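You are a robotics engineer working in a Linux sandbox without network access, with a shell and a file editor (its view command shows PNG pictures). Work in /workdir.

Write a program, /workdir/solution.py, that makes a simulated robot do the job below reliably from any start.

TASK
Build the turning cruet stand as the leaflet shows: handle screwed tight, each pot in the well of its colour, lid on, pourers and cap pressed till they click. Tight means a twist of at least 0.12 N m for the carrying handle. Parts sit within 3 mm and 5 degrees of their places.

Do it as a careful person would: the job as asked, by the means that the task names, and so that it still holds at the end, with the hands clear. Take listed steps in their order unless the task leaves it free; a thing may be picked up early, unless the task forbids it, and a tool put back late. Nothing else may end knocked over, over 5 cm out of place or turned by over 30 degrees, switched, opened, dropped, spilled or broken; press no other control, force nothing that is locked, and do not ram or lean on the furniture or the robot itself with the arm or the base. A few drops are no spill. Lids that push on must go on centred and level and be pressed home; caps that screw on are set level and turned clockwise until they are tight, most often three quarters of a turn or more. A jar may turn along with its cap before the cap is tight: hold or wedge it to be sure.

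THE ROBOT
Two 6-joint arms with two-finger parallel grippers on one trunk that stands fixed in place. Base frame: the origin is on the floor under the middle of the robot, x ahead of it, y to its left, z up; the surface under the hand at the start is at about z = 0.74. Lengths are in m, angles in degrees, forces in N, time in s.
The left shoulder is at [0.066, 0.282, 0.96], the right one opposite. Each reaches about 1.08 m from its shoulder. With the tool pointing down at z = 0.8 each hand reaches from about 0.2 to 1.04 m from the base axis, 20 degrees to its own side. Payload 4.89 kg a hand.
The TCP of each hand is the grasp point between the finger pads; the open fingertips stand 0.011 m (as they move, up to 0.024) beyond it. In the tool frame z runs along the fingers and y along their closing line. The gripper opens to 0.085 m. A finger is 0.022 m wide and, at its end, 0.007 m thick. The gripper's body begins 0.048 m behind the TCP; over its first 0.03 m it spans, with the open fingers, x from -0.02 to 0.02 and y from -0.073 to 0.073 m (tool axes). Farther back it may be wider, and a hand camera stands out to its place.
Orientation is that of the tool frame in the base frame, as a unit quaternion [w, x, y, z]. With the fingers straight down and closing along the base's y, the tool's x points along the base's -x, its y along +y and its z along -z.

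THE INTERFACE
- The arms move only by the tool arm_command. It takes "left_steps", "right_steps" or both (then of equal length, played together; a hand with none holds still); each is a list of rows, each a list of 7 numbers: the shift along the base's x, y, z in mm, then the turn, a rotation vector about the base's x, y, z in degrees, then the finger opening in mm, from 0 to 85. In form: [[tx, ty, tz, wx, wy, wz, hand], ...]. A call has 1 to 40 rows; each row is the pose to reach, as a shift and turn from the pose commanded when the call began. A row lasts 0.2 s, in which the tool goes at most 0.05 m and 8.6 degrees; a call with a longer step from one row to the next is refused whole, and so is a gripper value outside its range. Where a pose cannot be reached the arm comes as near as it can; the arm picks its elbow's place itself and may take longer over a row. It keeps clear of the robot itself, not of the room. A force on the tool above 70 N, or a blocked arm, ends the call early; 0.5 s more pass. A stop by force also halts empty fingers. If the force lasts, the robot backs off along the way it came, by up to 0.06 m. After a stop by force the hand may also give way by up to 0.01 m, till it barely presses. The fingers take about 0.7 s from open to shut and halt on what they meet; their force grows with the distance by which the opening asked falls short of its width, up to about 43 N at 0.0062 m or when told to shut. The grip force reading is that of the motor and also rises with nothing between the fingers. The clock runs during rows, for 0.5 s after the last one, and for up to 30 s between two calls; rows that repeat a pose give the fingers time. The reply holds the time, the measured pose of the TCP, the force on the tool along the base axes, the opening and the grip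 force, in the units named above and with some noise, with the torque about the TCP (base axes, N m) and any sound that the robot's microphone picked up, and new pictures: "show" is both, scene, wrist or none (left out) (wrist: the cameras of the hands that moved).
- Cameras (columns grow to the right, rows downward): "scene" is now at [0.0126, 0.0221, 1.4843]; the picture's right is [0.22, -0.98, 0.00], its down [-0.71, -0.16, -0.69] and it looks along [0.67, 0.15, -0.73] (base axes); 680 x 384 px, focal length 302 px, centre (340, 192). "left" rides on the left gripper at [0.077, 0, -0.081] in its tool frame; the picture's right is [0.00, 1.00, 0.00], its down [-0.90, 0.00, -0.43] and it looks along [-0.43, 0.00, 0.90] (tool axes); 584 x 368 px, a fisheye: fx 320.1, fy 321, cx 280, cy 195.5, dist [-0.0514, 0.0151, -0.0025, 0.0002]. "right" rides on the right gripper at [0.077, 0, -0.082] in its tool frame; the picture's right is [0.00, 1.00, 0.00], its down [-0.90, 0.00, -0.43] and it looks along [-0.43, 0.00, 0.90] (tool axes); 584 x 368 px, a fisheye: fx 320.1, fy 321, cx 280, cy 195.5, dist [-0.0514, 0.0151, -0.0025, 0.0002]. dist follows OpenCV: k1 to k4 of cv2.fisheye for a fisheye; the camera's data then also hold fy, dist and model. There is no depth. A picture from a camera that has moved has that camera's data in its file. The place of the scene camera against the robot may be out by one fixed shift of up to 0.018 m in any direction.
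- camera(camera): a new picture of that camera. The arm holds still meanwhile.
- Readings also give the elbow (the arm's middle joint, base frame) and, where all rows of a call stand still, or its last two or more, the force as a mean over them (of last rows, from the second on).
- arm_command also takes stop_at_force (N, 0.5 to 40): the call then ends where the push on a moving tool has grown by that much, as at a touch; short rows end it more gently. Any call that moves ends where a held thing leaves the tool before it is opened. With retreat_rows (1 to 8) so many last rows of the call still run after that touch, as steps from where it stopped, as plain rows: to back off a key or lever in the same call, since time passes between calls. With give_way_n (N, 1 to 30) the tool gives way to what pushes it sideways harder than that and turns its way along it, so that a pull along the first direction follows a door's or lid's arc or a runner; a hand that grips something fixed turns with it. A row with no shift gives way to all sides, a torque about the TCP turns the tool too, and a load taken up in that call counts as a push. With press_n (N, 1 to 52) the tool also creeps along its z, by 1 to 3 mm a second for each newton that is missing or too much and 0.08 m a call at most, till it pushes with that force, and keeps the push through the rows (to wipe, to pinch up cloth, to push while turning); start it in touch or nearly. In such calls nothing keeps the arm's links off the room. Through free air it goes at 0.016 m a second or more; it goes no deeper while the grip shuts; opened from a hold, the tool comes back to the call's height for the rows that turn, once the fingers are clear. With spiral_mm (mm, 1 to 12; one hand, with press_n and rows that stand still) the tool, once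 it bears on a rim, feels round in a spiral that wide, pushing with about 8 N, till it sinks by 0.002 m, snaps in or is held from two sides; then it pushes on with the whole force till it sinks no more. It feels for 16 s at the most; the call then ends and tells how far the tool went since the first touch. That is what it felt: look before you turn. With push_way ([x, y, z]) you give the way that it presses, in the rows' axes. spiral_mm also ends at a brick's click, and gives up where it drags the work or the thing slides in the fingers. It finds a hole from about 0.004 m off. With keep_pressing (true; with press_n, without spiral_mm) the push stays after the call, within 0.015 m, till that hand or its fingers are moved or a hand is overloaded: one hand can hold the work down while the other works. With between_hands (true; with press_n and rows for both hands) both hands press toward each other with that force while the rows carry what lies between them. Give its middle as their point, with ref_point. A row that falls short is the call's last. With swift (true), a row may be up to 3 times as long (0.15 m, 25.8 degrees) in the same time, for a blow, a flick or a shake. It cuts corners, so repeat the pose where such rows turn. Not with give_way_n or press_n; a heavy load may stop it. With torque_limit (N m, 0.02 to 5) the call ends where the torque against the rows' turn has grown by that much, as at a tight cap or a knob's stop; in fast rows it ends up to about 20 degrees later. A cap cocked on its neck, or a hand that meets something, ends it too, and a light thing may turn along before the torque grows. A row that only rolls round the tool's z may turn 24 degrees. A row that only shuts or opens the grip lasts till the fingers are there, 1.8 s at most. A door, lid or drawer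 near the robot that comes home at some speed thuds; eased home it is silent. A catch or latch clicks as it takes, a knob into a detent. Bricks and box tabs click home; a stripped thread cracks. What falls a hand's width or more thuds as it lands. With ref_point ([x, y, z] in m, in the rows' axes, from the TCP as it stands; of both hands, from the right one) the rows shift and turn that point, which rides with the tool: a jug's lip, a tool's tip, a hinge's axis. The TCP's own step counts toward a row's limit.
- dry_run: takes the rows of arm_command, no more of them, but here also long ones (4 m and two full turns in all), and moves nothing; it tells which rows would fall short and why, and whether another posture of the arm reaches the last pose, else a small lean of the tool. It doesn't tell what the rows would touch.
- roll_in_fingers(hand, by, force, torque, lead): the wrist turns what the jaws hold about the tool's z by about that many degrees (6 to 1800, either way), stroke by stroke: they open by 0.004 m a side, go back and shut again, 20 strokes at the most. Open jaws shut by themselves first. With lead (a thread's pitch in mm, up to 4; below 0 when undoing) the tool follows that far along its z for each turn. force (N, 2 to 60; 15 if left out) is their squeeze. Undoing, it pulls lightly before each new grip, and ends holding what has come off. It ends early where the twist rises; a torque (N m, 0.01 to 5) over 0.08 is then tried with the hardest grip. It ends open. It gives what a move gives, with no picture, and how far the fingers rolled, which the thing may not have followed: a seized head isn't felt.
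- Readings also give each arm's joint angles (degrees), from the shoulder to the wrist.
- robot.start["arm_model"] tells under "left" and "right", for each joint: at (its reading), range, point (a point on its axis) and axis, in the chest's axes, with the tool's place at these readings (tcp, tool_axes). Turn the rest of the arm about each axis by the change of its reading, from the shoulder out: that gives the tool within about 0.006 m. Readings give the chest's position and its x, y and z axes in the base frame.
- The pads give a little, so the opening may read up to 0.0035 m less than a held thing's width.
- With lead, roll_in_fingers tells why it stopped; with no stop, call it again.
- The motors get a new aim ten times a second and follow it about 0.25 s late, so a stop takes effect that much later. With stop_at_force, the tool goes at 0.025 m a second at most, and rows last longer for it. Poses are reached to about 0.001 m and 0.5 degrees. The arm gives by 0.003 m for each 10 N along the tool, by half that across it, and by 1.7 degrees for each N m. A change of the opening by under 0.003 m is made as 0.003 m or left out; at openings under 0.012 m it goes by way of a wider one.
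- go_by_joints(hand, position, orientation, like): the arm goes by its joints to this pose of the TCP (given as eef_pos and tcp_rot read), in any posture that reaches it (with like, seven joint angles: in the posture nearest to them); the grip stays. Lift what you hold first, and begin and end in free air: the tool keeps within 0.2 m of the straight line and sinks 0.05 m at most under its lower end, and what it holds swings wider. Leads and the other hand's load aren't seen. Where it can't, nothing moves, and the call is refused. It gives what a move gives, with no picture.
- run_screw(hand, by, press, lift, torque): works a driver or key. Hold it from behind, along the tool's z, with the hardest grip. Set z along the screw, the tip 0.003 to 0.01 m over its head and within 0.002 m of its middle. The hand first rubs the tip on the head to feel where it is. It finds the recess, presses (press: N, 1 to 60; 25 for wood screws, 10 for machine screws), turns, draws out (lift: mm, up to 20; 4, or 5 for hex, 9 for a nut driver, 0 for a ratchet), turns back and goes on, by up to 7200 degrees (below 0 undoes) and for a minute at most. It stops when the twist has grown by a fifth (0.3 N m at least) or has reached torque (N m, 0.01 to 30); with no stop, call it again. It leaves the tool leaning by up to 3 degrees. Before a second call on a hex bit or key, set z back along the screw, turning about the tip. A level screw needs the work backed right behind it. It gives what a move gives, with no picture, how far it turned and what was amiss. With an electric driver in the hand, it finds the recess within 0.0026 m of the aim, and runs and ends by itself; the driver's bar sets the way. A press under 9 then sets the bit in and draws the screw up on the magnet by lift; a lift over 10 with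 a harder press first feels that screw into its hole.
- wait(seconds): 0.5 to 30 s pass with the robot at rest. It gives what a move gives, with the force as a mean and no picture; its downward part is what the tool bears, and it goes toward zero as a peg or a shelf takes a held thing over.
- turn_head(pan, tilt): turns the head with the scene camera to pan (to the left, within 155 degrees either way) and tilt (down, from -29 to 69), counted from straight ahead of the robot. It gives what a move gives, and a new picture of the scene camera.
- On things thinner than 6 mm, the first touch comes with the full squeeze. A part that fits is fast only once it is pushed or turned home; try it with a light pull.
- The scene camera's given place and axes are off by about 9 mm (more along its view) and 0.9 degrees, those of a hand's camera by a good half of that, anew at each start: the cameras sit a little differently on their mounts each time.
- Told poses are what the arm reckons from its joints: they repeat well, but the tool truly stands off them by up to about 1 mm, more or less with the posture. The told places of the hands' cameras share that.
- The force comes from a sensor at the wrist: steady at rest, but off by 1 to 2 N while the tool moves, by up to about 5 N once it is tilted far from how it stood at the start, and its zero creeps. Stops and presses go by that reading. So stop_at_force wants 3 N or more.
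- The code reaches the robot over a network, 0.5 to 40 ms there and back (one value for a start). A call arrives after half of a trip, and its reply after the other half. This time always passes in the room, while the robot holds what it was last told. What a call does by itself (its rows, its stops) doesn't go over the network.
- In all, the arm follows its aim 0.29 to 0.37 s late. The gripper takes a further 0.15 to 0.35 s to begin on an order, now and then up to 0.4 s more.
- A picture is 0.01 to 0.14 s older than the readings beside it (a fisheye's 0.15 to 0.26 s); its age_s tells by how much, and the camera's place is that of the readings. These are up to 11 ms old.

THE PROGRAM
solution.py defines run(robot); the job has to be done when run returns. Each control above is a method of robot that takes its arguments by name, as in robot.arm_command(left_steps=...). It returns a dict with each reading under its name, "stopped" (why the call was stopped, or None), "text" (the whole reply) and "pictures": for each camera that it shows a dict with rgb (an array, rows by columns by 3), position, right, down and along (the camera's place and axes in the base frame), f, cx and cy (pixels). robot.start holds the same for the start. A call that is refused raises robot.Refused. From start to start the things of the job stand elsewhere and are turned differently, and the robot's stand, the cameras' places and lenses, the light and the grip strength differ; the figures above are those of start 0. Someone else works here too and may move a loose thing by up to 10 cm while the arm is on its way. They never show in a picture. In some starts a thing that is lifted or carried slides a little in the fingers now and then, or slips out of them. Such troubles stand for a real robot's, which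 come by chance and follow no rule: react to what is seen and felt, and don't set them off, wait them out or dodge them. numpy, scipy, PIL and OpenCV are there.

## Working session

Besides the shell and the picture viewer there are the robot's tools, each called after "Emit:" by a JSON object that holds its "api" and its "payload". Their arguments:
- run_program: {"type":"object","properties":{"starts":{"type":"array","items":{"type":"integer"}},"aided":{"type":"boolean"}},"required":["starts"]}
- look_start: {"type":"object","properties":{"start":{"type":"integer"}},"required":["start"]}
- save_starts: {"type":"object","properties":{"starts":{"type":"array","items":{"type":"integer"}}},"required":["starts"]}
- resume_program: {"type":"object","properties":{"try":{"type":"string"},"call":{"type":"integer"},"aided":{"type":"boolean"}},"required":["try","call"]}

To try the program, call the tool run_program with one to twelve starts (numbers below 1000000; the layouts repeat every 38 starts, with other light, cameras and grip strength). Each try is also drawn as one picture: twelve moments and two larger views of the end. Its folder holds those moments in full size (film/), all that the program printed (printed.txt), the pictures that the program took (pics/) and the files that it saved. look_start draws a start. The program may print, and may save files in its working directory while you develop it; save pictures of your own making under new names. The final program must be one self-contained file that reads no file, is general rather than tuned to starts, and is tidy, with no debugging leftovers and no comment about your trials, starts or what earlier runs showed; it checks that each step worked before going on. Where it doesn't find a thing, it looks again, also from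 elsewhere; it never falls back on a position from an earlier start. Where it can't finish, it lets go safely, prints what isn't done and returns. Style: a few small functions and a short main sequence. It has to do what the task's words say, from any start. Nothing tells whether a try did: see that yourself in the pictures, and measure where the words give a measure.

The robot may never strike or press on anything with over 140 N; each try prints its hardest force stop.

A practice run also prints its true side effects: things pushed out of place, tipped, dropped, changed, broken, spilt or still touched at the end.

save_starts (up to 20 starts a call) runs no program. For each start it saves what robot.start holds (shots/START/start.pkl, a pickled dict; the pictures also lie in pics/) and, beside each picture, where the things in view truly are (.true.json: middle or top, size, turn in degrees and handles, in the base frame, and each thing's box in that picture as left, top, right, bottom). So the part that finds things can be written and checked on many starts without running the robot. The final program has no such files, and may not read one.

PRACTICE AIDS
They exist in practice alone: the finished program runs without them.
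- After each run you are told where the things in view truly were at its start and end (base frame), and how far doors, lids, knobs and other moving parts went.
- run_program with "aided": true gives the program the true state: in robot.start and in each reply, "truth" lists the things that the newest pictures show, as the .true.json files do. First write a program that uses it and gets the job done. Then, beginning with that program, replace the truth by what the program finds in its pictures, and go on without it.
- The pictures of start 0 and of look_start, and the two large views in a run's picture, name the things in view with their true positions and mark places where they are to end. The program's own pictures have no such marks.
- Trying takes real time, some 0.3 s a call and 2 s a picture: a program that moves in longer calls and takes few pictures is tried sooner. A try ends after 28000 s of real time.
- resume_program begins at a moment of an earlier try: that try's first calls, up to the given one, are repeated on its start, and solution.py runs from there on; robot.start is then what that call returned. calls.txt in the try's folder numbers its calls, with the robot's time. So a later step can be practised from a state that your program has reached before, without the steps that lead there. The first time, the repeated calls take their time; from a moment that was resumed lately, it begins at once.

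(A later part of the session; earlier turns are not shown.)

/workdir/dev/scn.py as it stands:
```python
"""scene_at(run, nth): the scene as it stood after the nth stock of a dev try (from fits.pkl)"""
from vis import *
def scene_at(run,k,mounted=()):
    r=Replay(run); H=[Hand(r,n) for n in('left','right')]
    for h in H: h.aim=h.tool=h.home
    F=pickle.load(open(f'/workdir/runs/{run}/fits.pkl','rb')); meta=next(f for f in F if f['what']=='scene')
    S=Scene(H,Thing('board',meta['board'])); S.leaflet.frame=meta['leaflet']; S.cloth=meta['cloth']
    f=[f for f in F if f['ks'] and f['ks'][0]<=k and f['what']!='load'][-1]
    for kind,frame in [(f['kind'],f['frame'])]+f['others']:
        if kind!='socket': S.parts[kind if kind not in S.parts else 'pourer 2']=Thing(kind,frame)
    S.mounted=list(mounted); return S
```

```bash
cd /workdir && cat dev/trace.py dev/logwrap.py dev/mk.sh dev/mkresume.py; cat runs/024_start1038/printed.txt
```

```text
# ---- development trace
def _mm(x): return np.round(np.array(x)*1000,1).tolist()
_LAST={}
def _t(h): return f"[{len(h.robot.log)-1} t{max(x.reply['time_s'] for x in _LAST.get('hands',[h])):.0f}]"
def _true(view,thing):
    ts=[t for t in getattr(view,'truth',None) or [] if _NAME.get(t['name'])==thing.kind]
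    if not ts: return ''
    t=min(ts,key=lambda t:np.linalg.norm(thing.middle-t['centre']))
    return f" err{_mm(thing.middle-t['centre'])}/{thing.tilt-t['tilt']:.0f}"
_NAME={'iron foot':'foot','bearing ring':'ring','bamboo turntable':'turntable','soy sauce cruet':'soy','vinegar cruet':'vinegar','chilli pot':'pot','chilli pot lid':'lid','toothpick holder':'holder','carrying handle':'handle','steel pourer':'pourer','toothpick cap':'cap'}
def _look(self):
    d=self.robot.camera(camera=self.name); v=View(d['pictures'][self.name],self); v.truth=d.get('truth'); v.k=len(self.robot.log)-1; return v
Hand.look=_look
def _wrap(owner,name,after):
    f=getattr(owner,name) if owner else globals()[name]
    def g(*a,**k):
        r=f(*a,**k); after(r,*a,**k); return r
    if owner: setattr(owner,name,g)
    else: globals()[name]=g
_OUT=open('trace.txt','w',buffering=1)
def _p(*a): print(*a,file=_OUT)
def _stock(r,S,V):
    _LAST['hands']=S.hands
    _p('stock',' '.join(f"{n}:{_mm(p.middle)}/{p.tilt:.0f}"+next((e for e in (_true(v,p) for v in V) if e),'') for n,p in S.parts.items()),'missing',[n for n in PARTS if n not in S.parts])
_wrap(Scene,'take_stock',_stock); _wrap(Scene,'locate_loose',_stock)
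def _track(r,S,V,n,last):
    if len(V)==1: _p('  track',n,V[0].k,'%.2f'%r.match,_mm(r.thing.middle),'d',_mm(np.linalg.norm(r.thing.middle-last.middle)),_true(V[0],r.thing))
_wrap(Scene,'track',_track)
_wrap(Scene,'search',lambda r,S,V,n,last=None: (len(V)!=8 or last) and _p('  search',n,V[0].k,'%.2f'%r.match,r.thing and (_mm(r.thing.middle),round(r.thing.tilt),_true(V[0],r.thing))))
_ll=Scene.locate_load
def _load(S,v,h,*a):
    b=h.load; _ll(S,v,h,*a); _p('  load',v.k,'%.0f %.2f'%agreement([v],h.carried(),S.things()),'moved',_mm(h.load.middle-b.middle),'%.1f'%angle(h.load.axis,b.axis),_true(v,h.carried()))
Scene.locate_load=_load
_wrap(None,'best_grasp',lambda g,S,n,to: _p(_t(S.hands[0]),'grasp',n,g and f"{g.hand.name} slant {angle(g.tool[:3,2],-Z):.0f} lean {angle(g.tool[:3,2],-S.parts[n].axis):.0f} open {_mm(g.opening)} w {_mm(g.width)} tilt {g.tilt}"))
_wrap(Hand,'feel',lambda r,h,*a: _p('  feel',len(h.robot.log)-1,'left',_mm(r),'err',_mm((h.tool-h.aim)[:3,3]),'F',h.reply[h.name+'_force']))
_wrap(Hand,'set_fingers',lambda r,h,o: o==0 and _p('  shut gap',_mm(h.gap),'err',_mm((h.tool-h.aim)[:3,3]),'F',h.reply[h.name+'_force']))
def _follow(r,h,way,**k):
    x=[l for l in h.reply['text'].split('\n') if 'heard' in l or 'short' in l]
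    if x or 'press_n' in k or (r and 'stop_at_force' not in k): _p('  call',len(h.robot.log)-1,k,r,x,_mm(h.tool[:3,3]),h.reply[h.name+'_force'])
_wrap(Hand,'follow',_follow)
_wrap(None,'screw_tight',lambda r,S,h: _p('  screwed',r,_mm(S.screwed_in),_mm(h.tool[:3,3]),[l for l in h.reply['text'].split('\n') if not l.startswith(('left','right','chest','head'))]))
_wrap(Hand,'can_reach',lambda r,h,*g: r or _p('  unreachable',h.robot.log[-1][2]['text'][:200]))
_ti=Trouble.__init__
def _tinit(s,*a): _ti(s,*a); _p('!! TROUBLE',*a)
Trouble.__init__=_tinit
_FITS=[]
def _keep(what,V,t,others):
    _FITS.append(dict(what=what,ks=[v.k for v in V],mounts={v.hand.name:v.hand.mount for v in V},kind=t.kind,frame=t.frame.copy(),others=[(o.kind,o.frame.copy()) for o in others]))
_wrap(Scene,'track',lambda r,S,V,n,last: _keep('track',V,r.thing,S.in_sight(n)))
_wrap(Scene,'search',lambda r,S,V,n,last=None: r.thing and _keep('search',V,r.thing,S.in_sight(n)))
_wrap(Scene,'locate_load',lambda r,S,v,h,*a: _keep('load',[v],h.carried(),S.things()))
_wrap(Scene,'take_stock',lambda r,S,V: _FITS.append(dict(what='scene',ks=[],board=S.board.frame,leaflet=S.leaflet.frame,cloth=S.cloth)))
_run0=run
def run(robot):
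    import pickle
    try: _run0(robot)
    finally: pickle.dump(_FITS,open('fits.pkl','wb'))


# ---- development logging
import pickle, time as _time
class _Log:
    def __init__(s, robot):
        s._r=robot; s.start=robot.start; s.Refused=robot.Refused; s.log=[('start',{},s._pack(robot.start))]
    def _pack(s,d):
        d=dict(d)
        if d.get('pictures'): d['pictures']={k:dict(p,rgb=cv2.imencode('.png',np.asarray(p['rgb']))[1]) for k,p in d['pictures'].items()}
        return d
    def __getattr__(s,name):
        def call(**kw):
            try: d=getattr(s._r,name)(**kw)
            except s.Refused as e: s.log.append((name,kw,{'refused':str(e)})); raise
            s.log.append((name,kw,s._pack(d))); return d
        return call
_run=run
def run(robot):
    r=_Log(robot); t=_time.process_time()
    try: _run(r)
    finally:
        pickle.dump(r.log,open('log.pkl','wb')); print('calls',len(r.log)-1,'cpu',round(_time.process_time()-t))
#!/bin/sh
# mk.sh extra files...  -> solution.py
cd /workdir; cat src/[a-z]_*.py "$@" > solution.py
"""mkresume.py RUN CALL NMOUNTED [hook.py]: builds solution.py that goes on from that call (hands empty) with the scene as it was known then"""
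from scn import *
import base64,os
run,k,n=sys.argv[1],int(sys.argv[2]),int(sys.argv[3])
S=scene_at(run,k,list(SEATS)[:n]); F=pickle.load(open(f'/workdir/runs/{run}/fits.pkl','rb')); mounts={}
for f in F:
    if f['ks'] and f['ks'][0]<=k: mounts.update(f['mounts'])
if n>=8:
    a,b=S.parts['pourer'],S.parts['pourer 2']
    if np.linalg.norm(b.middle-S.seat('pourer'))<np.linalg.norm(a.middle-S.seat('pourer')): S.parts['pourer'],S.parts['pourer 2']=b,a
st=dict(board=S.board.frame.tolist(),leaflet=S.leaflet.frame.tolist(),cloth=S.cloth.tolist(),parts={n:p.frame.tolist() for n,p in S.parts.items()},mounted=S.mounted,mounts={n:m.tolist() for n,m in mounts.items()})
open('/tmp/resume_run.py','w').write(f'''
_ST={st!r}
def _hook(scene): pass
def run(robot):
    d=dict(robot.wait(seconds=0.5)); pic=dict(right=X,down=Y,along=Z,position=X); d['pictures']=dict(left=pic,right=pic); robot.start=d
    H=[Hand(robot,n) for n in('left','right')]
    for h in H: h.mount=np.array(_ST['mounts'][h.name]); h.opening=min(h.gap,WIDE_OPEN)
    S=Scene(H,Thing('board',np.array(_ST['board']))); S.leaflet.frame=np.array(_ST['leaflet']); S.cloth=np.array(_ST['cloth']).reshape(-1,3)
    S.parts={{n:Thing(kind_of(n),np.array(f)) for n,f in _ST['parts'].items()}}; S.mounted=_ST['mounted']; S.screwed_in=THREAD_LENGTH*('handle' in S.mounted)
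    _LAST['hands']=H; _FITS.append(dict(what='scene',ks=[],board=S.board.frame,leaflet=S.leaflet.frame,cloth=S.cloth))
    to_do=[n for n in SEATS if n not in S.mounted][:_hook(S) or 99]
    while to_do and add_part(S,robot,to_do[0]): to_do.pop(0)
    stand_back(S); print('left',to_do)
''')
os.system('sh /workdir/dev/mk.sh /tmp/resume_run.py '+' '.join(sys.argv[4:])+' dev/trace.py dev/logwrap.py')
While at the pourer: the left arm was stopped: stopped in row 4 (left hand): the held thing left the tool; the commanded pose is now the measured one.
While at the pourer: the pourer is not home.
While at the pourer: the left arm was stopped: stopped in row 5 (left hand): the held thing left the tool; the commanded pose is now the measured one.
While at the pourer: the left arm was stopped: stopped in row 5 (left hand): the held thing left the tool; the commanded pose is now the measured one.
While at the pourer: the pourer is not home.
While at the pourer: the pourer is not home.
While at the pourer: the left arm was stopped: stopped in row 5 (left hand): the held thing left the tool; the commanded pose is now the measured one.
While at the pourer: the pourer is not home.
While at the pourer: the left arm was stopped: stopped in row 5 (left hand): the held thing left the tool; the commanded pose is now the measured one.
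While at the pourer: the left arm was stopped: stopped in row 4 (left hand): the held thing left the tool; the commanded pose is now the measured one.
Not done: pourer, pourer 2, lid, cap
```

```bash
cd /workdir && cat src/f_find.py
```

```text
# ---------------------------------------------------------------- finding the parts

PARTS = ('turntable', 'foot', 'soy', 'vinegar', 'pot', 'holder', 'handle', 'lid', 'cap', 'ring', 'pourer', 'pourer 2')
CELL, SIGHT = 0.004, 0.48
CONVINCING, SURE, CHANCE = 0.25, 0.45, 0.37
ON_THE_LEVEL, IN_THE_WELL = (5, 5, 0.1, 0.1, 0.1, 10), (1, 1, 0.1, 0.1, 0.1, 5)
AS_GRIPPED, IN_THE_FINGERS = (0.15, 0.3, 0.15, 0.1, 0.2, 5), (2, 0.3, 4, 0.5, 5, 5)
Find = namedtuple('Find', 'match thing')
NOTHING = Find(0, None)


def best_of(finds):
    return max(finds, key=lambda find: find.match)


def kind_of(name):
    return name.split()[0]


def resting_tilt(thing):
    """The nearest tilt at which the thing can rest on level ground."""
    return min((0, *LYING[thing.kind], 180), key=lambda tilt: abs(tilt - thing.tilt))


def trust(thing, colours):
    """Bright steel mirrors what is round it, so it counts for little on a part that has another colour to go by."""
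    return np.where((colours == 'steel') & (thing.shape.colour != 'steel'), 0.3, 1)


def colour_match(views, thing, others=(), shifts=np.zeros((1, 3))):
    """For each of the shifts, what share of the thing shows its proper colour in the pictures; deep shade counts half."""
    skin, normal, colours = thing.skin[::3], thing.shape.skin_normal[::3] @ thing.frame[:3, :3].T, thing.shape.skin_colour[::3]
    area, proper = 1e-6, np.zeros(len(shifts))
    for view in views:
        slant = np.sum(normal * unit(view.camera[:3, 3] - skin), 1)
        seen = slant > 0.1
        seen[seen] = view.shows(skin[seen] + MM * normal[seen], [thing, *others])
        pixels = view.pixels(skin[seen])[:, None] + view.pixels(thing.middle + shifts) - view.pixels(thing.middle)
        weight = (slant * trust(thing, colours))[seen]
        proper += weight @ np.minimum(view.shares(colours[seen], pixels) + 0.5 * sample(view.colours['dark'], pixels)[..., 0], 1)
        area += weight.sum()
    return proper / area


def scan(views, thing, others, span):
    """Shifts the thing level, by up to span, to where the pictures look most like it; returns how much they do."""
    steps = np.linspace(-span, span, 15)
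    shifts = np.array([(x, y, 0) for x in steps for y in steps])
    count, support = 10, np.zeros(len(shifts))
    for view in views:
        _, pixels, across, _, colours, outline = model_edges(view, thing, others)
        moves = view.pixels(thing.middle + shifts) - view.pixels(thing.middle)
        doubled = np.c_[across[:, 0] ** 2 - across[:, 1] ** 2, 2 * across[:, 0] * across[:, 1]]
        weight = np.where(outline, 1, 0.5) * trust(thing, colours)
        support += np.einsum('n,nj,nsj->s', weight, doubled, sample(view.grain, pixels[:, None] + moves))
        count += weight.sum()
    merits = support / count * (colour_match(views, thing, others, shifts) + 0.1)
    thing.frame = shifted(thing.frame, shifts[merits.argmax()])
    return merits.max()


def agreement(views, thing, others=()):
    """The weight of the evidence for the thing, and how well (0 to 1) edges and colours bear it out."""
    count, total, support = 0, 0, 0
    for view in views:
        _, rates, miss, weight, colours = find_edges(view, thing, 1.5, others)
        allowed = np.hypot(0.75, 0.4 * MM * np.linalg.norm(rates, axis=1))
        support += trust(thing, colours) @ (np.sqrt(weight) * np.exp(-0.5 * (miss / allowed) ** 2))
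        count, total = count + len(miss), total + trust(thing, colours).sum()
    if count < 20:
        return 0, 0
    share = colour_match(views, thing, others)[0]
    return share * (support - CHANCE * total) / np.sqrt(len(views)), share * support / total


def overlaps(thing, other):
    """Whether more of the thing would lie close to another part than mere touching allows."""
    return other.kind != 'socket' and np.mean(cKDTree(other.skin).query(thing.skin)[0] < 0.004) > 0.2


def views_of_place(views, place):
    around = place + 0.015 * np.array([X, -X, Y, -Y])
    return [view for view in views if np.linalg.norm(place - view.camera[:3, 3]) < SIGHT and view.shows(around).any()]


def rough_board(view):
    """Where the largest blue patch of one picture lies, if it has one."""
    patch = cv2.morphologyEx(np.uint8(view.colours['board'] > 0.5), cv2.MORPH_OPEN, np.ones((5, 5), np.uint8))
    labels = cv2.connectedComponents(patch)[1]
    if np.count_nonzero(labels) < 10000:
        return None
    rays = view.rays(np.argwhere(labels == 1 + np.bincount(labels.ravel())[1:].argmax())[::5, ::-1])
    points = view.camera[:3, 3] + rays * (BOARD - view.camera[2, 3]) / rays[:, 2:]
    centre, sides, turned = cv2.minAreaRect(np.float32(points[:, :2]))
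    turned += 90 * (sides[0] > sides[1])
    return Thing('board', pose([*centre, TABLE], turn(Z, (turned + 90) % 180 - 90)))


class Scene:
    """What is known to lie on the bench, and which parts are on the stand already."""

    def __init__(self, hands, board):
        self.hands, self.board, self.cloth = hands, board, np.zeros((0, 3))
        self.parts, self.mounted, self.held, self.screwed_in, self.failed = {}, [], None, 0, deque(maxlen=2)
        self.leaflet = Thing('leaflet', pose(apply(board.frame, [0.19, 0.1, 0])))

    def things(self, *but):
        sockets = [Thing('socket', self.board.frame @ pose([x * MM, y * MM, BOARD - TABLE])) for x, y in SOCKETS]
        return [part for name, part in self.parts.items() if name not in (*but, self.held)] + sockets

    def neighbours(self, name, within):
        """The loose parts near this one, nearest first."""
        apart = {other: np.linalg.norm((part.middle - self.parts[name].middle)[:2]) for other, part in self.parts.items()}
        return [other for other in sorted(apart, key=apart.get) if other not in (name, 'foot', *self.mounted) and apart[other] < within]

    def in_sight(self, *but):
        """All that can hide something from a camera."""
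        return self.things(*but) + [hand.carried() for hand in self.hands if hand.load]

    def inside_board(self, points):
        """How far inside the board's outline the points are."""
        return np.min(self.board.shape.half - np.abs(apply(inverse(self.board.frame), points)[..., :2]), -1)

    def ground(self, points):
        return np.where(self.inside_board(points) > 0, BOARD, TABLE)

    def backdrop(self, points, margin=0):
        """How high the leaflet, and the walls behind it and to its left, stand at the points."""
        x, y = np.moveaxis(apply(inverse(self.leaflet.frame), points)[..., :2] + margin, -1, 0)
        leaflet = ((x > -0.002) & (y > -0.001)) * (TABLE + np.minimum(0.012 + 1.95 * x, 0.275))
        return np.where((x > 0.197) | (y > 0.505), 2.0, leaflet)

    def rested(self, thing, lift=0):
        """The thing, let down or lifted until it touches the ground."""
        skin = thing.skin
        return Thing(thing.kind, shifted(thing.frame, (np.max(self.ground(skin) - skin[:, 2]) + lift) * Z))

    def seat(self, name):
        """Where the middle of the part's underside belongs."""
        host, height, _ = SEATS[name]
        return apply(self.parts[host].frame, [*np.multiply(WELLS.get(name, (0, 0)), MM), height - self.screwed_in * (name == 'handle')])

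    def has_seat(self, name):
        return name in SEATS and SEATS[name].host in self.parts and SEATS[name].host in ('foot', *self.mounted)

    def on_seat(self, name, part, within=0.005):
        return self.has_seat(name) and np.linalg.norm(part.frame[:3, 3] - self.seat(name)) < within

    def restack(self):
        """Lets all parts of the stand follow the turntable or, before that is on, the foot."""
        if 'turntable' in self.mounted and not self.on_seat('turntable', self.parts['turntable'], 0.003):
            self.parts['foot'].frame = shifted(self.parts['turntable'].frame, -SEATS['turntable'].height * Z)
        for name in self.mounted:
            if name != 'turntable':
                self.parts[name] = Thing(kind_of(name), pose(self.seat(name)))

    def count_as_mounted(self, name):
        self.mounted.append(name)
        self.restack()

    def votes(self, views, colour, height, others):
        """A grid at this height above the ground, and how much of the colour the pictures show at its cells."""
        x, y = np.meshgrid(np.arange(-0.42, 0.36, CELL), np.arange(-0.58, 0.58, CELL), indexing='ij')
        cells = apply(self.board.frame, np.dstack([x, y, 0 * x]))
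        cells[..., 2] = self.ground(cells) + height
        votes, voters = np.zeros(x.shape), np.full(x.shape, 1e-3)
        for view in views:
            rays = cells - view.camera[:3, 3]
            behind = cells - rays * height / rays[..., 2:]
            seen = np.linalg.norm(rays, axis=-1) < SIGHT
            seen[seen] = view.shows(behind[seen], others) & (self.backdrop(behind[seen], 0.015) == 0)
            votes[seen] += sample(view.colours[colour], view.pixels(cells[seen]))[:, 0]
            voters += seen
        return cells, votes / voters

    def likely_places(self, views, shape, height, others):
        """The middles of the patches that have the shape's colour and about its width or its length."""
        (cells, votes), places = self.votes(views, shape.colour, height, others), []
        for spread, count in ((0.5 * shape.radius / CELL, 4), (0.45 * shape.bound / CELL, 2)):
            patches = cv2.GaussianBlur(votes, (0, 0), spread) - 0.6 * cv2.GaussianBlur(votes, (0, 0), 3 * spread)
            peaks = (patches == cv2.dilate(patches, np.ones((7, 7)))) & (patches > max(0.12, 0.45 * patches.max()))
            places += [place for place in cells[peaks][np.argsort(-patches[peaks])][:count]
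                       if all(np.linalg.norm(place - other) > 0.009 for other in places)]
        return places

    def guesses(self, views, kind, others, lift):
        """For each likely place, standing and lying, the poses that look most like the pictures, with the views of them."""
        shape = SHAPES[kind]
        stances = [(shape.heart[2], {'foot': (0,), 'turntable': (0,), 'ring': (0, 25)}.get(kind, (0, 25, 180)))]
        stances += [(min(shape.radius, shape.height / 2), (tilt,)) for tilt in LYING[kind]]
        for height, tilts in stances:
            ways = [turn(heading(bearing), tilt) for tilt in tilts
                    for bearing in range(0, 360, {0: 360, 180: 360, 25: 90}.get(tilt, 20))]
            if kind == 'turntable':
                ways = [turn(Z, spin) for spin in range(0, 360, 15)]
            for place in self.likely_places(views, shape, height + lift, others):
                near = views_of_place(views, place)
                things = [self.rested(Thing(kind, pose(place - way @ shape.heart, way)), lift) for way in ways if near]
                merits = [scan(near, thing, others, 0.007 + 0.15 * shape.bound) for thing in things]
                yield from ((near, things[i]) for i in np.argsort(merits)[::-1][:3] if merits[i] > 0.7 * abs(max(merits)))

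    def settle(self, views, thing, others, lift=0):
        """The thing, set exactly in the nearest pose that it can rest in, unless it's seen to lean on something."""
        tilt = resting_tilt(thing)
        over_the_edge = np.ptp(self.ground(thing.skin)) > 0 and (abs(tilt - thing.tilt) > 6 or tilt not in (0, 180))
        axes = turn(np.cross(Z, thing.axis) + 1e-9 * X, tilt - thing.tilt) @ thing.frame[:3, :3]
        level = self.rested(Thing(thing.kind, pose(thing.middle - axes @ thing.shape.middle, axes)), lift)
        scan(views, level, others, MM + abs((level.middle - thing.middle)[2]))
        fit(views, level, ON_THE_LEVEL, others, reaches=(3, 2, 1.5, 1.2))
        needed = (1 if over_the_edge else 0.7) * agreement(views, thing, others)[1]
        return level if agreement(views, level, others)[1] > needed else thing

    def plausibility(self, thing, last_tilt):
        """A part is unlikely to have flipped over, or to stand aslant on level ground."""
        aslant = abs(resting_tilt(thing) - thing.tilt) > 8 and np.ptp(self.ground(thing.skin)) == 0
        return (0.7 if aslant else 1) * (0.8 if abs(thing.tilt - last_tilt) > 135 else 1)

    def search(self, views, name, last=None):
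        """Looks for the part all over the pictures."""
        on_stand = self.mounted if name in ('foot', *self.mounted) else ()
        others, lift = self.in_sight(name, *on_stand, *['foot'] * bool(on_stand)), SEATS[name].height if name in self.mounted else 0
        best, found = -np.inf, NOTHING
        for (near, guess), first in itertools.product(self.guesses(views, kind_of(name), others, lift), ((4,), (9, 6, 5))):
            thing = fit(near, Thing(guess.kind, guess.frame), (8, 8, 3, 10, 10, 15), others, reaches=(*first, 3, 3, 2, 1.5, 1.2))
            (evidence, match), odds = agreement(near, thing, others), self.plausibility(thing, last.tilt if last else 0)
            if match > CONVINCING and evidence * odds > best and not any(overlaps(thing, other) for other in others):
                best, found = evidence * odds, Find(max(match * odds, CONVINCING), self.settle(near, thing, others, lift))
        return found

    def track(self, views, name, last):
        """Looks for the part about where it should lie, which is worth a bonus."""
        others, finds = self.in_sight(name), []
        views = views_of_place(views, last.middle) if len(views) > 1 else views
        spins = (0, -7, 7) if name == 'turntable' else (0, -12, 12) if 45 < last.tilt < 135 else (0,)
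        for spin, span in itertools.product(spins, (0.004, 0.014)):
            thing = Thing(last.kind, pose(last.middle, turn(Z, spin)) @ pose(-last.middle) @ last.frame)
            scan(views, thing, others, span)
            fit(views, thing, ON_THE_LEVEL, others)
            finds.append(Find(1.3 * agreement(views, thing, others)[1], thing))
        return best_of(finds)

    def adopt(self, name, find, least=CONVINCING):
        if find.match >= least:
            self.parts[name] = find.thing
        return find.match >= least

    def sharpen(self, views, name, least=CONVINCING):
        return name in self.parts and self.adopt(name, self.track(views, name, self.parts[name]), least)

    def locate(self, views, name):
        """Finds the part where it should lie or, in doubt and with several pictures to go by, elsewhere."""
        last = self.parts.get(name)
        finds = [self.track(views, name, last) if last else NOTHING]
        if finds[0].match < SURE and len(views) > 1:
            finds.append(self.search(views, name, last))
        return self.adopt(name, best_of(finds))

    def locate_stand(self, views):
        found = self.locate(views, 'turntable' if 'turntable' in self.mounted else 'foot')
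        self.restack()
        return found

    def locate_loose(self, views):
        """Finds the loose parts where they were, or else anywhere on the bench, or else on their seats."""
        doubtful = [name for name in PARTS if name not in (*self.mounted, 'foot') and not self.sharpen(views, name, SURE)]
        for name, last in [(name, self.parts.pop(name, None)) for name in doubtful]:
            finds = [self.search(views, name, last), self.track(views, name, last) if last else NOTHING]
            if not self.adopt(name, best_of(finds)) and self.has_seat(name):
                self.adopt(name, self.track(views, name, Thing(kind_of(name), pose(self.seat(name)))), SURE)

    def locate_load(self, view, hand, handicap=1.4):
        """Sharpens how the load lies in the fingers; that it has slid or swung there must show more clearly by the handicap."""
        others, pads, expected = self.things(), backed(view.tool, 0.008 - fingertip(hand.width)), hand.carried()
        slid = [(np.r_[-slide * pads[2, :3], 0, np.radians(swung), 0], IN_THE_FINGERS, 1)
                for slide in np.arange(-0.005, expected.shape.height / 3, 0.005) for swung in (0, 12, -12)]
        finds = [Find(CONVINCING, expected)]
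        for start, slack, bonus in [(np.zeros(6), AS_GRIPPED, handicap), *slid]:
            thing = fit([view], hand.carried(), slack, others, pads, start=start)
            finds.append(Find(bonus * agreement([view], thing, others)[1], thing))
        hand.load = Thing(expected.kind, inverse(view.tool) @ best_of(finds).thing.frame)

    def take_stock(self, views):
        """Finds the parts, easy ones first, and lets those that stand upright sharpen the cameras' calibration."""
        calibrate(views, {self.board: (20, 20, 0.01, 0.01, 0.01, 3)}, (16, 14, 12, 9, 6, 5, 3, 2, 1.5))
        self.leaflet.frame = pose(apply(self.board.frame, [0.19, 0.1, 0]))
        fit(views, self.leaflet, (20, 20, 0.01, 0.01, 0.01, 0.5), reaches=(24, 18, 12, 9, 6, 5, 3, 2, 1.5))
        for name in PARTS:
            self.locate(views, name)
            if name in ('soy', 'holder', 'ring'):
                slacks = {part: (3, 3, 0.05, 0.1, 0.1, 5) for part in self.parts.values() if part.tilt < 1}
                calibrate(views, {self.board: (3, 3, 0.01, 0.01, 0.01, 1), **slacks}, (3, 2, 1.5, 1.2))
                for known, part in self.parts.items():
                    near, others = views_of_place(views, part.middle), self.things(known)
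                    self.parts[known] = self.settle(near, fit(near, part, (3, 3, 3, 5, 5, 5), others, reaches=(3, 2, 1.5, 1.2)), others)
        cells, votes = self.votes(views, 'cloth', 0.015, self.things())
        self.cloth = cells[cv2.erode(np.uint8(cv2.GaussianBlur(votes, (0, 0), 1) > 0.55), np.ones((3, 3))) > 0]
```

```bash
cd /workdir && cat src/g_plan.py; sed -n 130,215p src/d_view.py
```

```text
# ---------------------------------------------------------------- planning grasps and ways

FINE = 0.002
FLOOR_PLAN = np.dstack(np.meshgrid(np.arange(0.1, 1.3, FINE), np.arange(-0.9, 1, FINE), [0], indexing='ij'))
MARGINS, CRAMP = (0, 1, 2, 4, 7, 11), (np.inf, 60, 30, 15, 6, 2, 0)
APPROACH, SLIDE = 0.05, 0.022
Grasp = namedtuple('Grasp', 'hand tool opening width tilt')


class Room:
    """How high things stand on and round the bench, in maps where they are widened by each of the MARGINS (in cells)."""

    def __init__(self, scene, *but):
        self.hands = scene.hands
        heights = np.float32(np.maximum(scene.ground(FLOOR_PLAN), scene.backdrop(FLOOR_PLAN)))
        heights[self.cells(scene.cloth)] = TABLE + 0.025
        for thing in scene.things(*but):
            (x0, x1), (y0, y1) = self.cells(thing.middle + np.outer([-1, 1], [thing.shape.bound] * 3))
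            eye = thing.middle + 10 * Z + 1e-4
            rays = FLOOR_PLAN[x0:x1, y0:y1].reshape(-1, 3) + thing.middle[2] * Z - eye
            tops = eye[2] + rays[:, 2] * thing.shape.hit(apply(inverse(thing.frame), eye), rays @ thing.frame[:3, :3])
            heights[x0:x1, y0:y1] = np.maximum(heights[x0:x1, y0:y1], tops.reshape(x1 - x0, y1 - y0))
        self.maps = np.dstack([cv2.dilate(heights, cv2.getStructuringElement(cv2.MORPH_ELLIPSE, (2 * m + 1,) * 2)) for m in MARGINS])

    @staticmethod
    def cells(points):
        return tuple(np.clip(np.rint((points - FLOOR_PLAN[0, 0])[:, :2] / FINE).astype(int), 0, np.array(FLOOR_PLAN.shape[:2]) - 1).T)

    def cramp(self, hand, tool, points, headroom=0.001):
        """A cost that grows as the arm, or the points that ride on the tool, come near anything; infinite if they touch."""
        points = np.r_[apply(tool, points), hand.arm_points(tool)]
        parked = next(other.home[:3, 3] for other in self.hands if other is not hand)
        if np.any((np.hypot(*(points - parked)[:, :2].T) < 0.11) & (points[:, 2] > parked[2] - 0.04)):
            return np.inf
        return CRAMP[np.all(points[:, 2:] - headroom > self.maps[self.cells(points)], 0).sum()]


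def cheapest(options, surcharge):
    """Yields (cost, option) pairs in the order of their whole costs; surcharges are worked out only as needed."""
    heap = [(cost, i, False, option) for i, (cost, option) in enumerate(options) if cost < np.inf]
    heapq.heapify(heap)
    while heap:
        cost, i, whole, option = heapq.heappop(heap)
        if whole:
            yield cost, option
        elif (extra := surcharge(option)) < np.inf:
            heapq.heappush(heap, (cost + extra, i, True, option))


def slant_cost(slant):
    """The cost of a tool that slants so many degrees from the plumb line."""
    return 0.12 * slant + 0.6 * max(slant - 40, 0) if slant < 68 else np.inf


def approach_cost(room, hand, tool, opening, width):
    """The strain and the cramp at the pose, where the fingers shut or open, and on the straight way to it."""
    cost = hand.strain(tool)
    if cost < np.inf:
        cramp = room.cramp(hand, tool, gripper_points(opening, width))
        if cramp < np.inf:
            cramp = max(cramp, *(room.cramp(hand, backed(tool, by), gripper_points(opening)) for by in (0.02, APPROACH)))
        cost += cramp + hand.strain(backed(tool, APPROACH))
    return cost


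def aligned(axes, load, place, axis=Z):
    """The tool pose, with about these axes, that brings the load's underside to the place and its axis along this one."""
    axes = swing(axes @ load.axis, axis) @ axes
    return pose(place - axes @ load.frame[:3, 3], axes)


def bearing_of(direction):
    return np.degrees(np.arctan2(direction[1], direction[0]))


@lru_cache
def grips(kind):
    """The ways to hold a part, as (cost, angle between the tool and the part's axis, width, tool pose in the part's frame)."""
    shape, hold, found = SHAPES[kind], HOLDS[kind], []
    tip, wall = fingertip(hold.width), np.outer(np.linspace(hold.low, hold.high, 40), Z)
    for lean, depth, aside in itertools.product(range(-170, 181, 10), (1, 0.55, 0), (0, -0.005, 0.005)):
        axes = turn(Y, lean) @ DOWN
        tool = pose(hold.height * Z + axes @ [aside, 0, depth * hold.bite - tip], axes)
        x, _, z = apply(inverse(tool), wall).T
        contact = np.mean((np.abs(x) < 0.01) & (z < tip - MM)) * (hold.high - hold.low)
        x, y, z = apply(inverse(tool), shape.skin).T
        in_the_way = (np.abs(x) < 0.012) & ((z < -0.045) | (np.abs(y) > hold.width / 2 + MM) & (z < tip + MM))
        if contact > 0.004 and not in_the_way.any() and (lean or not aside):
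            found.append((12 * (1 - depth) + 8 * bool(aside) + 2000 * max(0.009 - contact, 0), abs(lean), hold.width, tool))
    if kind in ('holder', 'pourer'):
        for axes, aside in itertools.product((turn(X, 90), turn(X, -90)), (0, -0.004, 0.004)):
            end_to_end = pose(shape.middle + axes @ [aside, 0, 0.005 - fingertip(shape.height)], axes)
            found.append((25 + 6 * bool(aside), 90, shape.height, end_to_end))
    if kind == 'lid':
        for lean in (*range(-150, -60, 10), *range(70, 160, 10)):
            across_the_rim = backed(pose(0.0095 * Z, turn(Y, lean) @ DOWN), fingertip(2 * shape.radius) - 0.007)
            found.append((25, abs(lean), 2 * shape.radius, across_the_rim))
    return found


def fitters(scene, place=None):
    """The hands that reach all of the stand, or would if it stood at this place; one of them has to bring the turntable."""
    place = scene.parts['foot'].middle if place is None else place
    hands = [hand for hand in scene.hands
             if hand.stretch(facing([*(place[:2] + 0.06 * unit((place - hand.shoulder)[:2])), 0.93], 0)) < FULL_STRETCH - 0.005]
    turntable = facing(scene.parts['turntable'].middle + 0.07 * Z, 0)
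    return hands if any(hand.stretch(turntable) < FULL_STRETCH - 0.005 for hand in hands) else []


def free_spots(scene, name, near, lying):
    """Places well apart from each other where the part can be put down and taken up again, as (cost, place)."""
    shape = SHAPES[kind_of(name)]
    size = shape.bound if lying else shape.radius
    spots = apply(scene.board.frame, list(itertools.product(np.arange(-0.32, 0.16, 0.02), np.arange(-0.34, 0.35, 0.02), [0])))
    inside = scene.inside_board(spots)
    spots[:, 2] = scene.ground(spots)
    clutter = np.concatenate([thing.skin for thing in scene.things(name)] + [scene.cloth])
    free = cKDTree(clutter[:, :2]).query(spots[:, :2])[0] - size
    costs = 400 * np.maximum(0.07 - free, 0) + 20 * np.linalg.norm(spots - near, axis=1) + 30 * (inside < 0)
    usable = (free > 0.015) & (np.abs(inside) > size + 0.008) & (scene.backdrop(spots, size + 0.06) == 0) & (spots[:, 0] > 0.42)
    if name != 'foot':
        usable &= np.linalg.norm((spots - scene.parts['foot'].middle)[:, :2], axis=1) > 0.17
    found = []
    for i in sorted(np.flatnonzero(usable), key=lambda i: costs[i]):
        if len(found) < 16 and all(np.linalg.norm(spots[i] - place) > 0.05 for _, place in found):
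            if any(hand.stretch(facing(spots[i] + 0.12 * Z, 0)) < 0.785 for hand in fitters(scene, spots[i] if name == 'foot' else None)):
                found.append((costs[i], spots[i]))
    return found


def placings(scene, room, hand, load, width, tilt, spots):
    """Yields ways to put the load down at this tilt, best first, as (cost, tool pose).

    A lying load must be left so that a hand can take it with the slant that it needs to stand it up.
    """
    options = []
    for bearing in range(0, 360, 30):
        axes = turn(Z, bearing) @ DOWN
        axis = turn(Z, bearing_of(axes @ load.axis)) @ turn(Y, tilt) @ Z
        tool = aligned(axes, load, np.zeros(3), axis)
        lying = Thing(load.kind, tool @ load.frame)
        tool = shifted(tool, -np.r_[lying.middle[:2], lying.skin[:, 2].min()])
        options += [(cost, shifted(tool, spot)) for cost, spot in spots]

    def surcharge(tool):
        cost, left = approach_cost(room, hand, tool, width + 0.016, width), Thing(load.kind, tool @ load.frame)
        if tilt and cost < np.inf:
            again = backed(pose(left.middle, turn(Z, bearing_of(left.axis)) @ turn(Y, 45) @ DOWN), 0.025)
            cost += min(approach_cost(room, taker, again, 0.06, 0.04) for taker in scene.hands)
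        return cost

    return cheapest(options, surcharge)


def grasps(scene, name, to_seat):
    """Yields grasps, best first: ones that bring the part straight to its seat (their tilt is None) if that's wanted,
    else ones with which it can be put down at a better place, standing or lying."""
    part, room, options, best_placing = scene.parts[name], Room(scene, name), [], {}
    tilts = PLACEABLE[part.kind]
    spots = {tilt: free_spots(scene, name, part.middle, bool(tilt)) for tilt in tilts}
    axes, direct = turn(Z, bearing_of(part.axis)) @ turn(Y, part.tilt), fitters(scene) * to_seat
    spins = [pose(part.frame[:3, 3], axes @ turn(Z, spin)) for spin in range(0, 360, 15)]
    for (grip_cost, lean, width, grip), frame, hand in itertools.product(grips(part.kind), spins, scene.hands):
        tool = frame @ grip
        slant, crooked, camera_below = np.degrees(np.arccos(np.clip(-tool[2, 2], -1, 1))), abs(tool[2, 1]), max(-tool[2, 0], 0)
        if slant < 68 and crooked < 0.6:
            cost = grip_cost + slant_cost(slant) + 50 * crooked + 12 * camera_below
            aims = [(tilt, slant_cost(abs(lean - tilt)) + (110 if tilt in LYING[part.kind] else 40)) for tilt in tilts]
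            aims += [(None, 0)] * (lean == 0 and hand in direct)
            options += [(cost + aim_cost + extra, (Grasp(hand, tool, width + spare, width, tilt), grip))
                        for tilt, aim_cost in aims for spare, extra in ((0.016, 0), (0.008, 12))]

    def surcharge(option):
        (hand, tool, opening, width, tilt), grip = option
        cost, key = approach_cost(room, hand, tool, opening, width), (hand, tilt, grip.tobytes())
        if tilt is None or cost == np.inf:
            return cost
        if key not in best_placing:
            load = Thing(part.kind, inverse(grip))
            best_placing[key] = next(placings(scene, room, hand, load, width, tilt, spots[tilt]), [np.inf])[0]
        return cost + best_placing[key]

    return (grasp for _, (grasp, _) in cheapest(options, surcharge))


def seatings(scene, hand, name):
    """Yields tool poses that hold the load on its seat, best first; on the turntable, the camera rides outside."""
    room, place = Room(scene, SEATS[name].host), scene.seat(name)
    inward, options = (scene.parts['foot'].middle - place) * [1, 1, 0], []
    for bearing in range(0, 360, 15):
        askew = angle(heading(bearing), inward) * (np.linalg.norm(inward) > 0.02)
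        options.append((0.3 * askew, aligned(turn(Z, bearing) @ DOWN, hand.load, place)))
    return (tool for _, tool in cheapest(options, lambda tool: approach_cost(room, hand, tool, hand.width + 0.012, hand.width)))


def way_over(scene, hand, goal):
    """The stops of a way that goes up, across no higher than it must, and down to the goal; none if there's no such way."""
    room, points = Room(scene), gripper_points(round(hand.gap, 3), round(hand.gap if hand.load else hand.opening, 3))
    points = np.r_[points, hand.load.skin[::3]] if hand.load else points
    detour = facing(scene.board.middle - 0.1 * X, 0)
    for allowed, via in ((15, []), (15, [detour]), (60, [])):
        for level in np.arange(max(hand.aim[2, 3], goal[2, 3]), 1.25, 0.015):
            stops = [hand.within_reach(shifted(tool, (level - tool[2, 3]) * Z)) for tool in (hand.aim, *via, goal)]
            tools = itertools.chain(stops, *(hand.line(a, b, 0.015) for a, b in zip(stops, stops[1:])))
            if all(room.cramp(hand, tool, points, 0.018 + SLIDE * bool(hand.load)) < allowed for tool in tools):
                return [*stops, goal]
    return []
    pixels = view.pixels(points)
    rates = (view.pixels(points[:, None] + 1e-5 * np.eye(3)) - pixels[:, None]) / 1e-5
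    across = unit(np.einsum('ni,nij->nj', tangent, rates))[:, ::-1] * [1, -1]
    across[np.einsum('ni,nij,nj->n', normal, rates, across) < 0] *= -1
    seen = view.shows(points, others)
    return [column[seen] for column in (points, pixels, across, np.einsum('nij,nj->ni', rates, across), colours, outline)]


def find_edges(view, thing, reach, others=()):
    """Matches the thing's edges to the picture's, within about reach pixels; from afar, to where its colours end.

    Returns the edge points, how their pixels move across the edge as they shift, the pixel misses, weights and colours.
    """
    points, pixels, across, rates, colours, outline = model_edges(view, thing, others)
    if not len(points):
        return points, points, np.zeros(0), np.zeros(0), colours
    by_colour, along = reach > 4, across[:, ::-1] * [1, -1]
    steps = np.arange(-np.ceil(2 * reach) - 2, np.ceil(2 * reach) + 2.1, 0.5)
    line = pixels[:, None] + steps[:, None] * across[:, None]
    if by_colour:
        share = view.shares(colours, line)
        strength = np.maximum(15 * (share[:, :-3] - share[:, 3:]), 0)
    else:
        light = sum(sample(view.light, line + k * along[:, None]) for k in (-1.2, 0, 1.2)) / 3
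        if thing.kind == 'board':
            light = np.maximum(light[..., [2, 2, 2]] - 1.2 * light[..., :1], 0)
        level = cv2.blur(light, (11, 1)) ** 0.6 + 0.02
        strength = contrast((light[:, 3:] - light[:, :-3]) / level[:, 1:-2])
    left, mid, right, offsets = strength[:, :-2], strength[:, 1:-1], strength[:, 2:], steps[1:-4] + 0.75
    merit = np.where((mid >= left) & (mid > right), np.sqrt(mid) * np.exp(-0.5 * (offsets / reach) ** 2), 0)
    pick = np.arange(len(points)), merit.argmax(1)
    miss = offsets[pick[1]] + 0.25 * (right - left)[pick] / np.maximum((2 * mid - left - right)[pick], 1e-6)
    weight = np.clip((mid[pick] - 1.5) / 6, 0, 1) * (merit[pick] > 0) * np.where(outline, 1, 0 if by_colour else 0.5)
    return points, rates, np.where(weight > 0, miss, 0), weight, colours


def motion_rows(anchor, points, rates):
    """How the pixels move as the points shift along the anchor's axes and turn about them."""
    return np.c_[rates @ anchor[:3, :3], np.cross(points - anchor[:3, 3], rates) @ anchor[:3, :3]]


def stiffness(slack):
    return 5 / (np.array(slack) * np.repeat([MM, np.radians(1)], 3)) ** 2


def fit(views, thing, slack, others=(), anchor=None, reaches=(4, 3, 2, 1.5, 1.2, 1.2), start=(0, 0, 0, 0, 0, 0)):
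    """Moves the thing, beginning with the step start, until its edges lie on the pictures' edges.

    slack tells how far it may be expected to move along and about the anchor's axes, in mm and degrees.
    """
    anchor = pose(thing.middle) if anchor is None else anchor
    local, moved = inverse(anchor) @ thing.frame, np.array(start, float)
    thing.frame = anchor @ nudge(moved) @ local
    for reach in reaches:
        normal, pull = np.diag(stiffness(slack)), -stiffness(slack) * moved
        for view in views:
            points, rates, miss, weight, _ = find_edges(view, thing, reach, others)
            rows = motion_rows(shifted(anchor, anchor[:3, :3] @ moved[:3]), points, rates)
            weighted = rows.T * (weight / (1 + (miss / (0.4 * reach)) ** 2))
            normal, pull = normal + weighted @ rows, pull + weighted @ miss
        moved += np.linalg.solve(normal, pull)
        thing.frame = anchor @ nudge(moved) @ local
    return thing


def calibrate(views, slacks, reaches):
    """Fits the cameras' mounts on their hands together with the things, which are given with their slacks."""
    things, hands = list(slacks), list(dict.fromkeys(view.hand for view in views))
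    prior = np.concatenate([stiffness(slack) for slack in (*slacks.values(), *[(9, 9, 9, 0.5, 0.5, 0.5)] * len(hands))])
    moved = np.zeros(len(prior))
    for reach in reaches:
        normal, pull = np.diag(prior), -prior * moved
        for view, (i, thing) in itertools.product(views, enumerate(things)):
            others = [other for other in things if other is not thing and other.kind != 'board']
            points, rates, miss, weight, _ = find_edges(view, thing, reach, others)
            rows = np.c_[motion_rows(pose(thing.middle), points, rates), -motion_rows(view.camera, points, rates)]
            weighted = rows.T * (weight / (1 + (miss / (0.4 * reach)) ** 2))
            columns = np.r_[6 * i + np.arange(6), 6 * (len(things) + hands.index(view.hand)) + np.arange(6)]
            normal[np.ix_(columns, columns)] += weighted @ rows
            pull[columns] += weighted @ miss
        steps = np.linalg.solve(normal, pull)
        moved += steps
        for thing, step in zip(things, steps.reshape(-1, 6)):
            thing.frame = pose(thing.middle) @ nudge(step) @ pose(-thing.middle) @ thing.frame
        for hand, step in zip(hands, steps.reshape(-1, 6)[len(things):]):
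            hand.mount = hand.mount @ nudge(step)
```

```bash
cd /workdir && sh dev/mk.sh dev/trace.py dev/logwrap.py && wc -l solution.py
```

```text
1568 solution.py
```

Emit:
{"api": "run_program", "payload": {"starts": [1028,1038], "aided": true}}

```text
start 1028: the program ran to its end; ended at 919 s after 360 calls; force stops 0; side effects: none; picture: runs/025_start1028/film.png
truly, at the start (base frame, m): iron foot middle [0.774, 0.119, 0.793], turned -90.0 degrees; bearing ring middle [0.565, -0.027, 0.754], turned -112.0 degrees; bamboo turntable middle [0.786, 0.442, 0.772], turned 118.0 degrees; soy sauce cruet middle [0.768, -0.137, 0.791], turned -30.0 degrees; vinegar cruet middle [0.689, -0.223, 0.791], turned 22.0 degrees; chilli pot middle [0.661, -0.136, 0.773], turned 28.0 degrees; chilli pot lid middle [0.927, -0.02, 0.761], turned 146.0 degrees; toothpick holder middle [0.894, 0.156, 0.781], turned 11.0 degrees; carrying handle middle [0.61, 0.252, 0.765], turned 139.0 degrees; steel pourer middle [0.886, -0.172, 0.765], turned -65.0 degrees; steel pourer middle [0.889, 0.075, 0.765], turned 133.0 degrees; toothpick cap middle [0.653, 0.166, 0.761], turned 73.0 degrees; blue board middle [0.744, 0.12, 0.753], turned -90.0 degrees; yellow t-shirt middle [0.716, -0.362, 0.752], its own corners (two of the hem, then the upper outer ends) [[0.591, -0.291, 0.742], [0.604, -0.288, 0.752], [0.692, -0.372, 0.756], [0.697, -0.388, 0.745]], the middle of its top edge [0.618, -0.433, 0.749], 25% lying open; cruet stand leaflet middle [1.019, 0.438, 0.873], turned -90.0 degrees
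truly, at the end (base frame, m): iron foot middle [0.774, 0.119, 0.793], turned -90.0 degrees; bamboo turntable middle [0.773, 0.12, 0.802], turned 83.0 degrees; soy sauce cruet middle [0.807, 0.076, 0.828], turned 123.0 degrees; vinegar cruet middle [0.816, 0.154, 0.828], turned -74.0 degrees; chilli pot middle [0.739, 0.163, 0.81], turned 10.0 degrees; chilli pot lid middle [0.739, 0.163, 0.839], turned 147.0 degrees; toothpick holder middle [0.73, 0.085, 0.819], turned 58.0 degrees; carrying handle middle [0.774, 0.119, 0.864], turned -110.0 degrees; steel pourer middle [0.807, 0.076, 0.876], turned -27.0 degrees; steel pourer middle [0.816, 0.154, 0.876], turned 156.0 degrees; toothpick cap middle [0.73, 0.085, 0.849], turned 94.0 degrees
While at the handle: the handle did not stay where it was put.
The cruet stand is built.
calls 360 cpu 108

start 1038: the program ran to its end; ended at 1022 s after 410 calls; force stops 0; side effects: none; picture: runs/025_start1038/film.png
truly, at the start (base frame, m): iron foot middle [0.746, 0.09, 0.793], turned -30.0 degrees; bearing ring middle [0.535, 0.184, 0.757], turned 72.0 degrees; bamboo turntable middle [0.712, 0.331, 0.772], turned -25.0 degrees; soy sauce cruet middle [0.934, -0.075, 0.762], turned -89.0 degrees; vinegar cruet middle [0.932, -0.153, 0.762], turned 90.0 degrees; chilli pot middle [0.846, -0.304, 0.767], turned 11.0 degrees; chilli pot lid middle [0.665, -0.261, 0.767], turned -166.0 degrees; toothpick holder middle [0.574, -0.016, 0.781], turned 121.0 degrees; carrying handle middle [0.547, 0.3, 0.765], turned 30.0 degrees; steel pourer middle [0.789, -0.132, 0.764], turned -65.0 degrees; steel pourer middle [0.642, -0.087, 0.764], turned 61.0 degrees; toothpick cap middle [0.593,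 0.062, 0.761], turned -70.0 degrees; blue board middle [0.695, 0.088, 0.753], turned -90.0 degrees; yellow t-shirt middle [0.666, -0.412, 0.752], its own corners (two of the hem, then the upper outer ends) [[0.541, -0.341, 0.742], [0.554, -0.338, 0.752], [0.642, -0.422, 0.756], [0.647, -0.438, 0.745]], the middle of its top edge [0.568, -0.483, 0.749], 25% lying open; cruet stand leaflet middle [0.969, 0.388, 0.873], turned -90.0 degrees
truly, at the end (base frame, m): iron foot middle [0.746, 0.09, 0.793], turned -30.0 degrees; bamboo turntable middle [0.746, 0.09, 0.802], turned -47.0 degrees; soy sauce cruet middle [0.691, 0.091, 0.828], turned -123.0 degrees; vinegar cruet middle [0.745, 0.033, 0.828], turned 101.0 degrees; chilli pot middle [0.801, 0.087, 0.81], turned 160.0 degrees; chilli pot lid middle [0.802, 0.087, 0.839], turned 61.0 degrees; toothpick holder middle [0.748, 0.145, 0.818], turned 60.0 degrees; carrying handle middle [0.746, 0.09, 0.864], turned -42.0 degrees; steel pourer middle [0.745, 0.033, 0.876], turned -36.0 degrees; steel pourer middle [0.691, 0.091, 0.876], turned 42.0 degrees; toothpick cap middle [0.748, 0.145, 0.849], turned -135.0 degrees; yellow t-shirt middle [0.666, -0.412, 0.752], its own corners (two of the hem, then the upper outer ends) [[0.541, -0.341, 0.742], [0.554, -0.338, 0.752], [0.642, -0.422, 0.756], [0.647, -0.438, 0.745]], the middle of its top edge [0.568, -0.483, 0.749], 25% lying open
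While at the lid: a part has slipped.
The cruet stand is built.
calls 410 cpu 151
```

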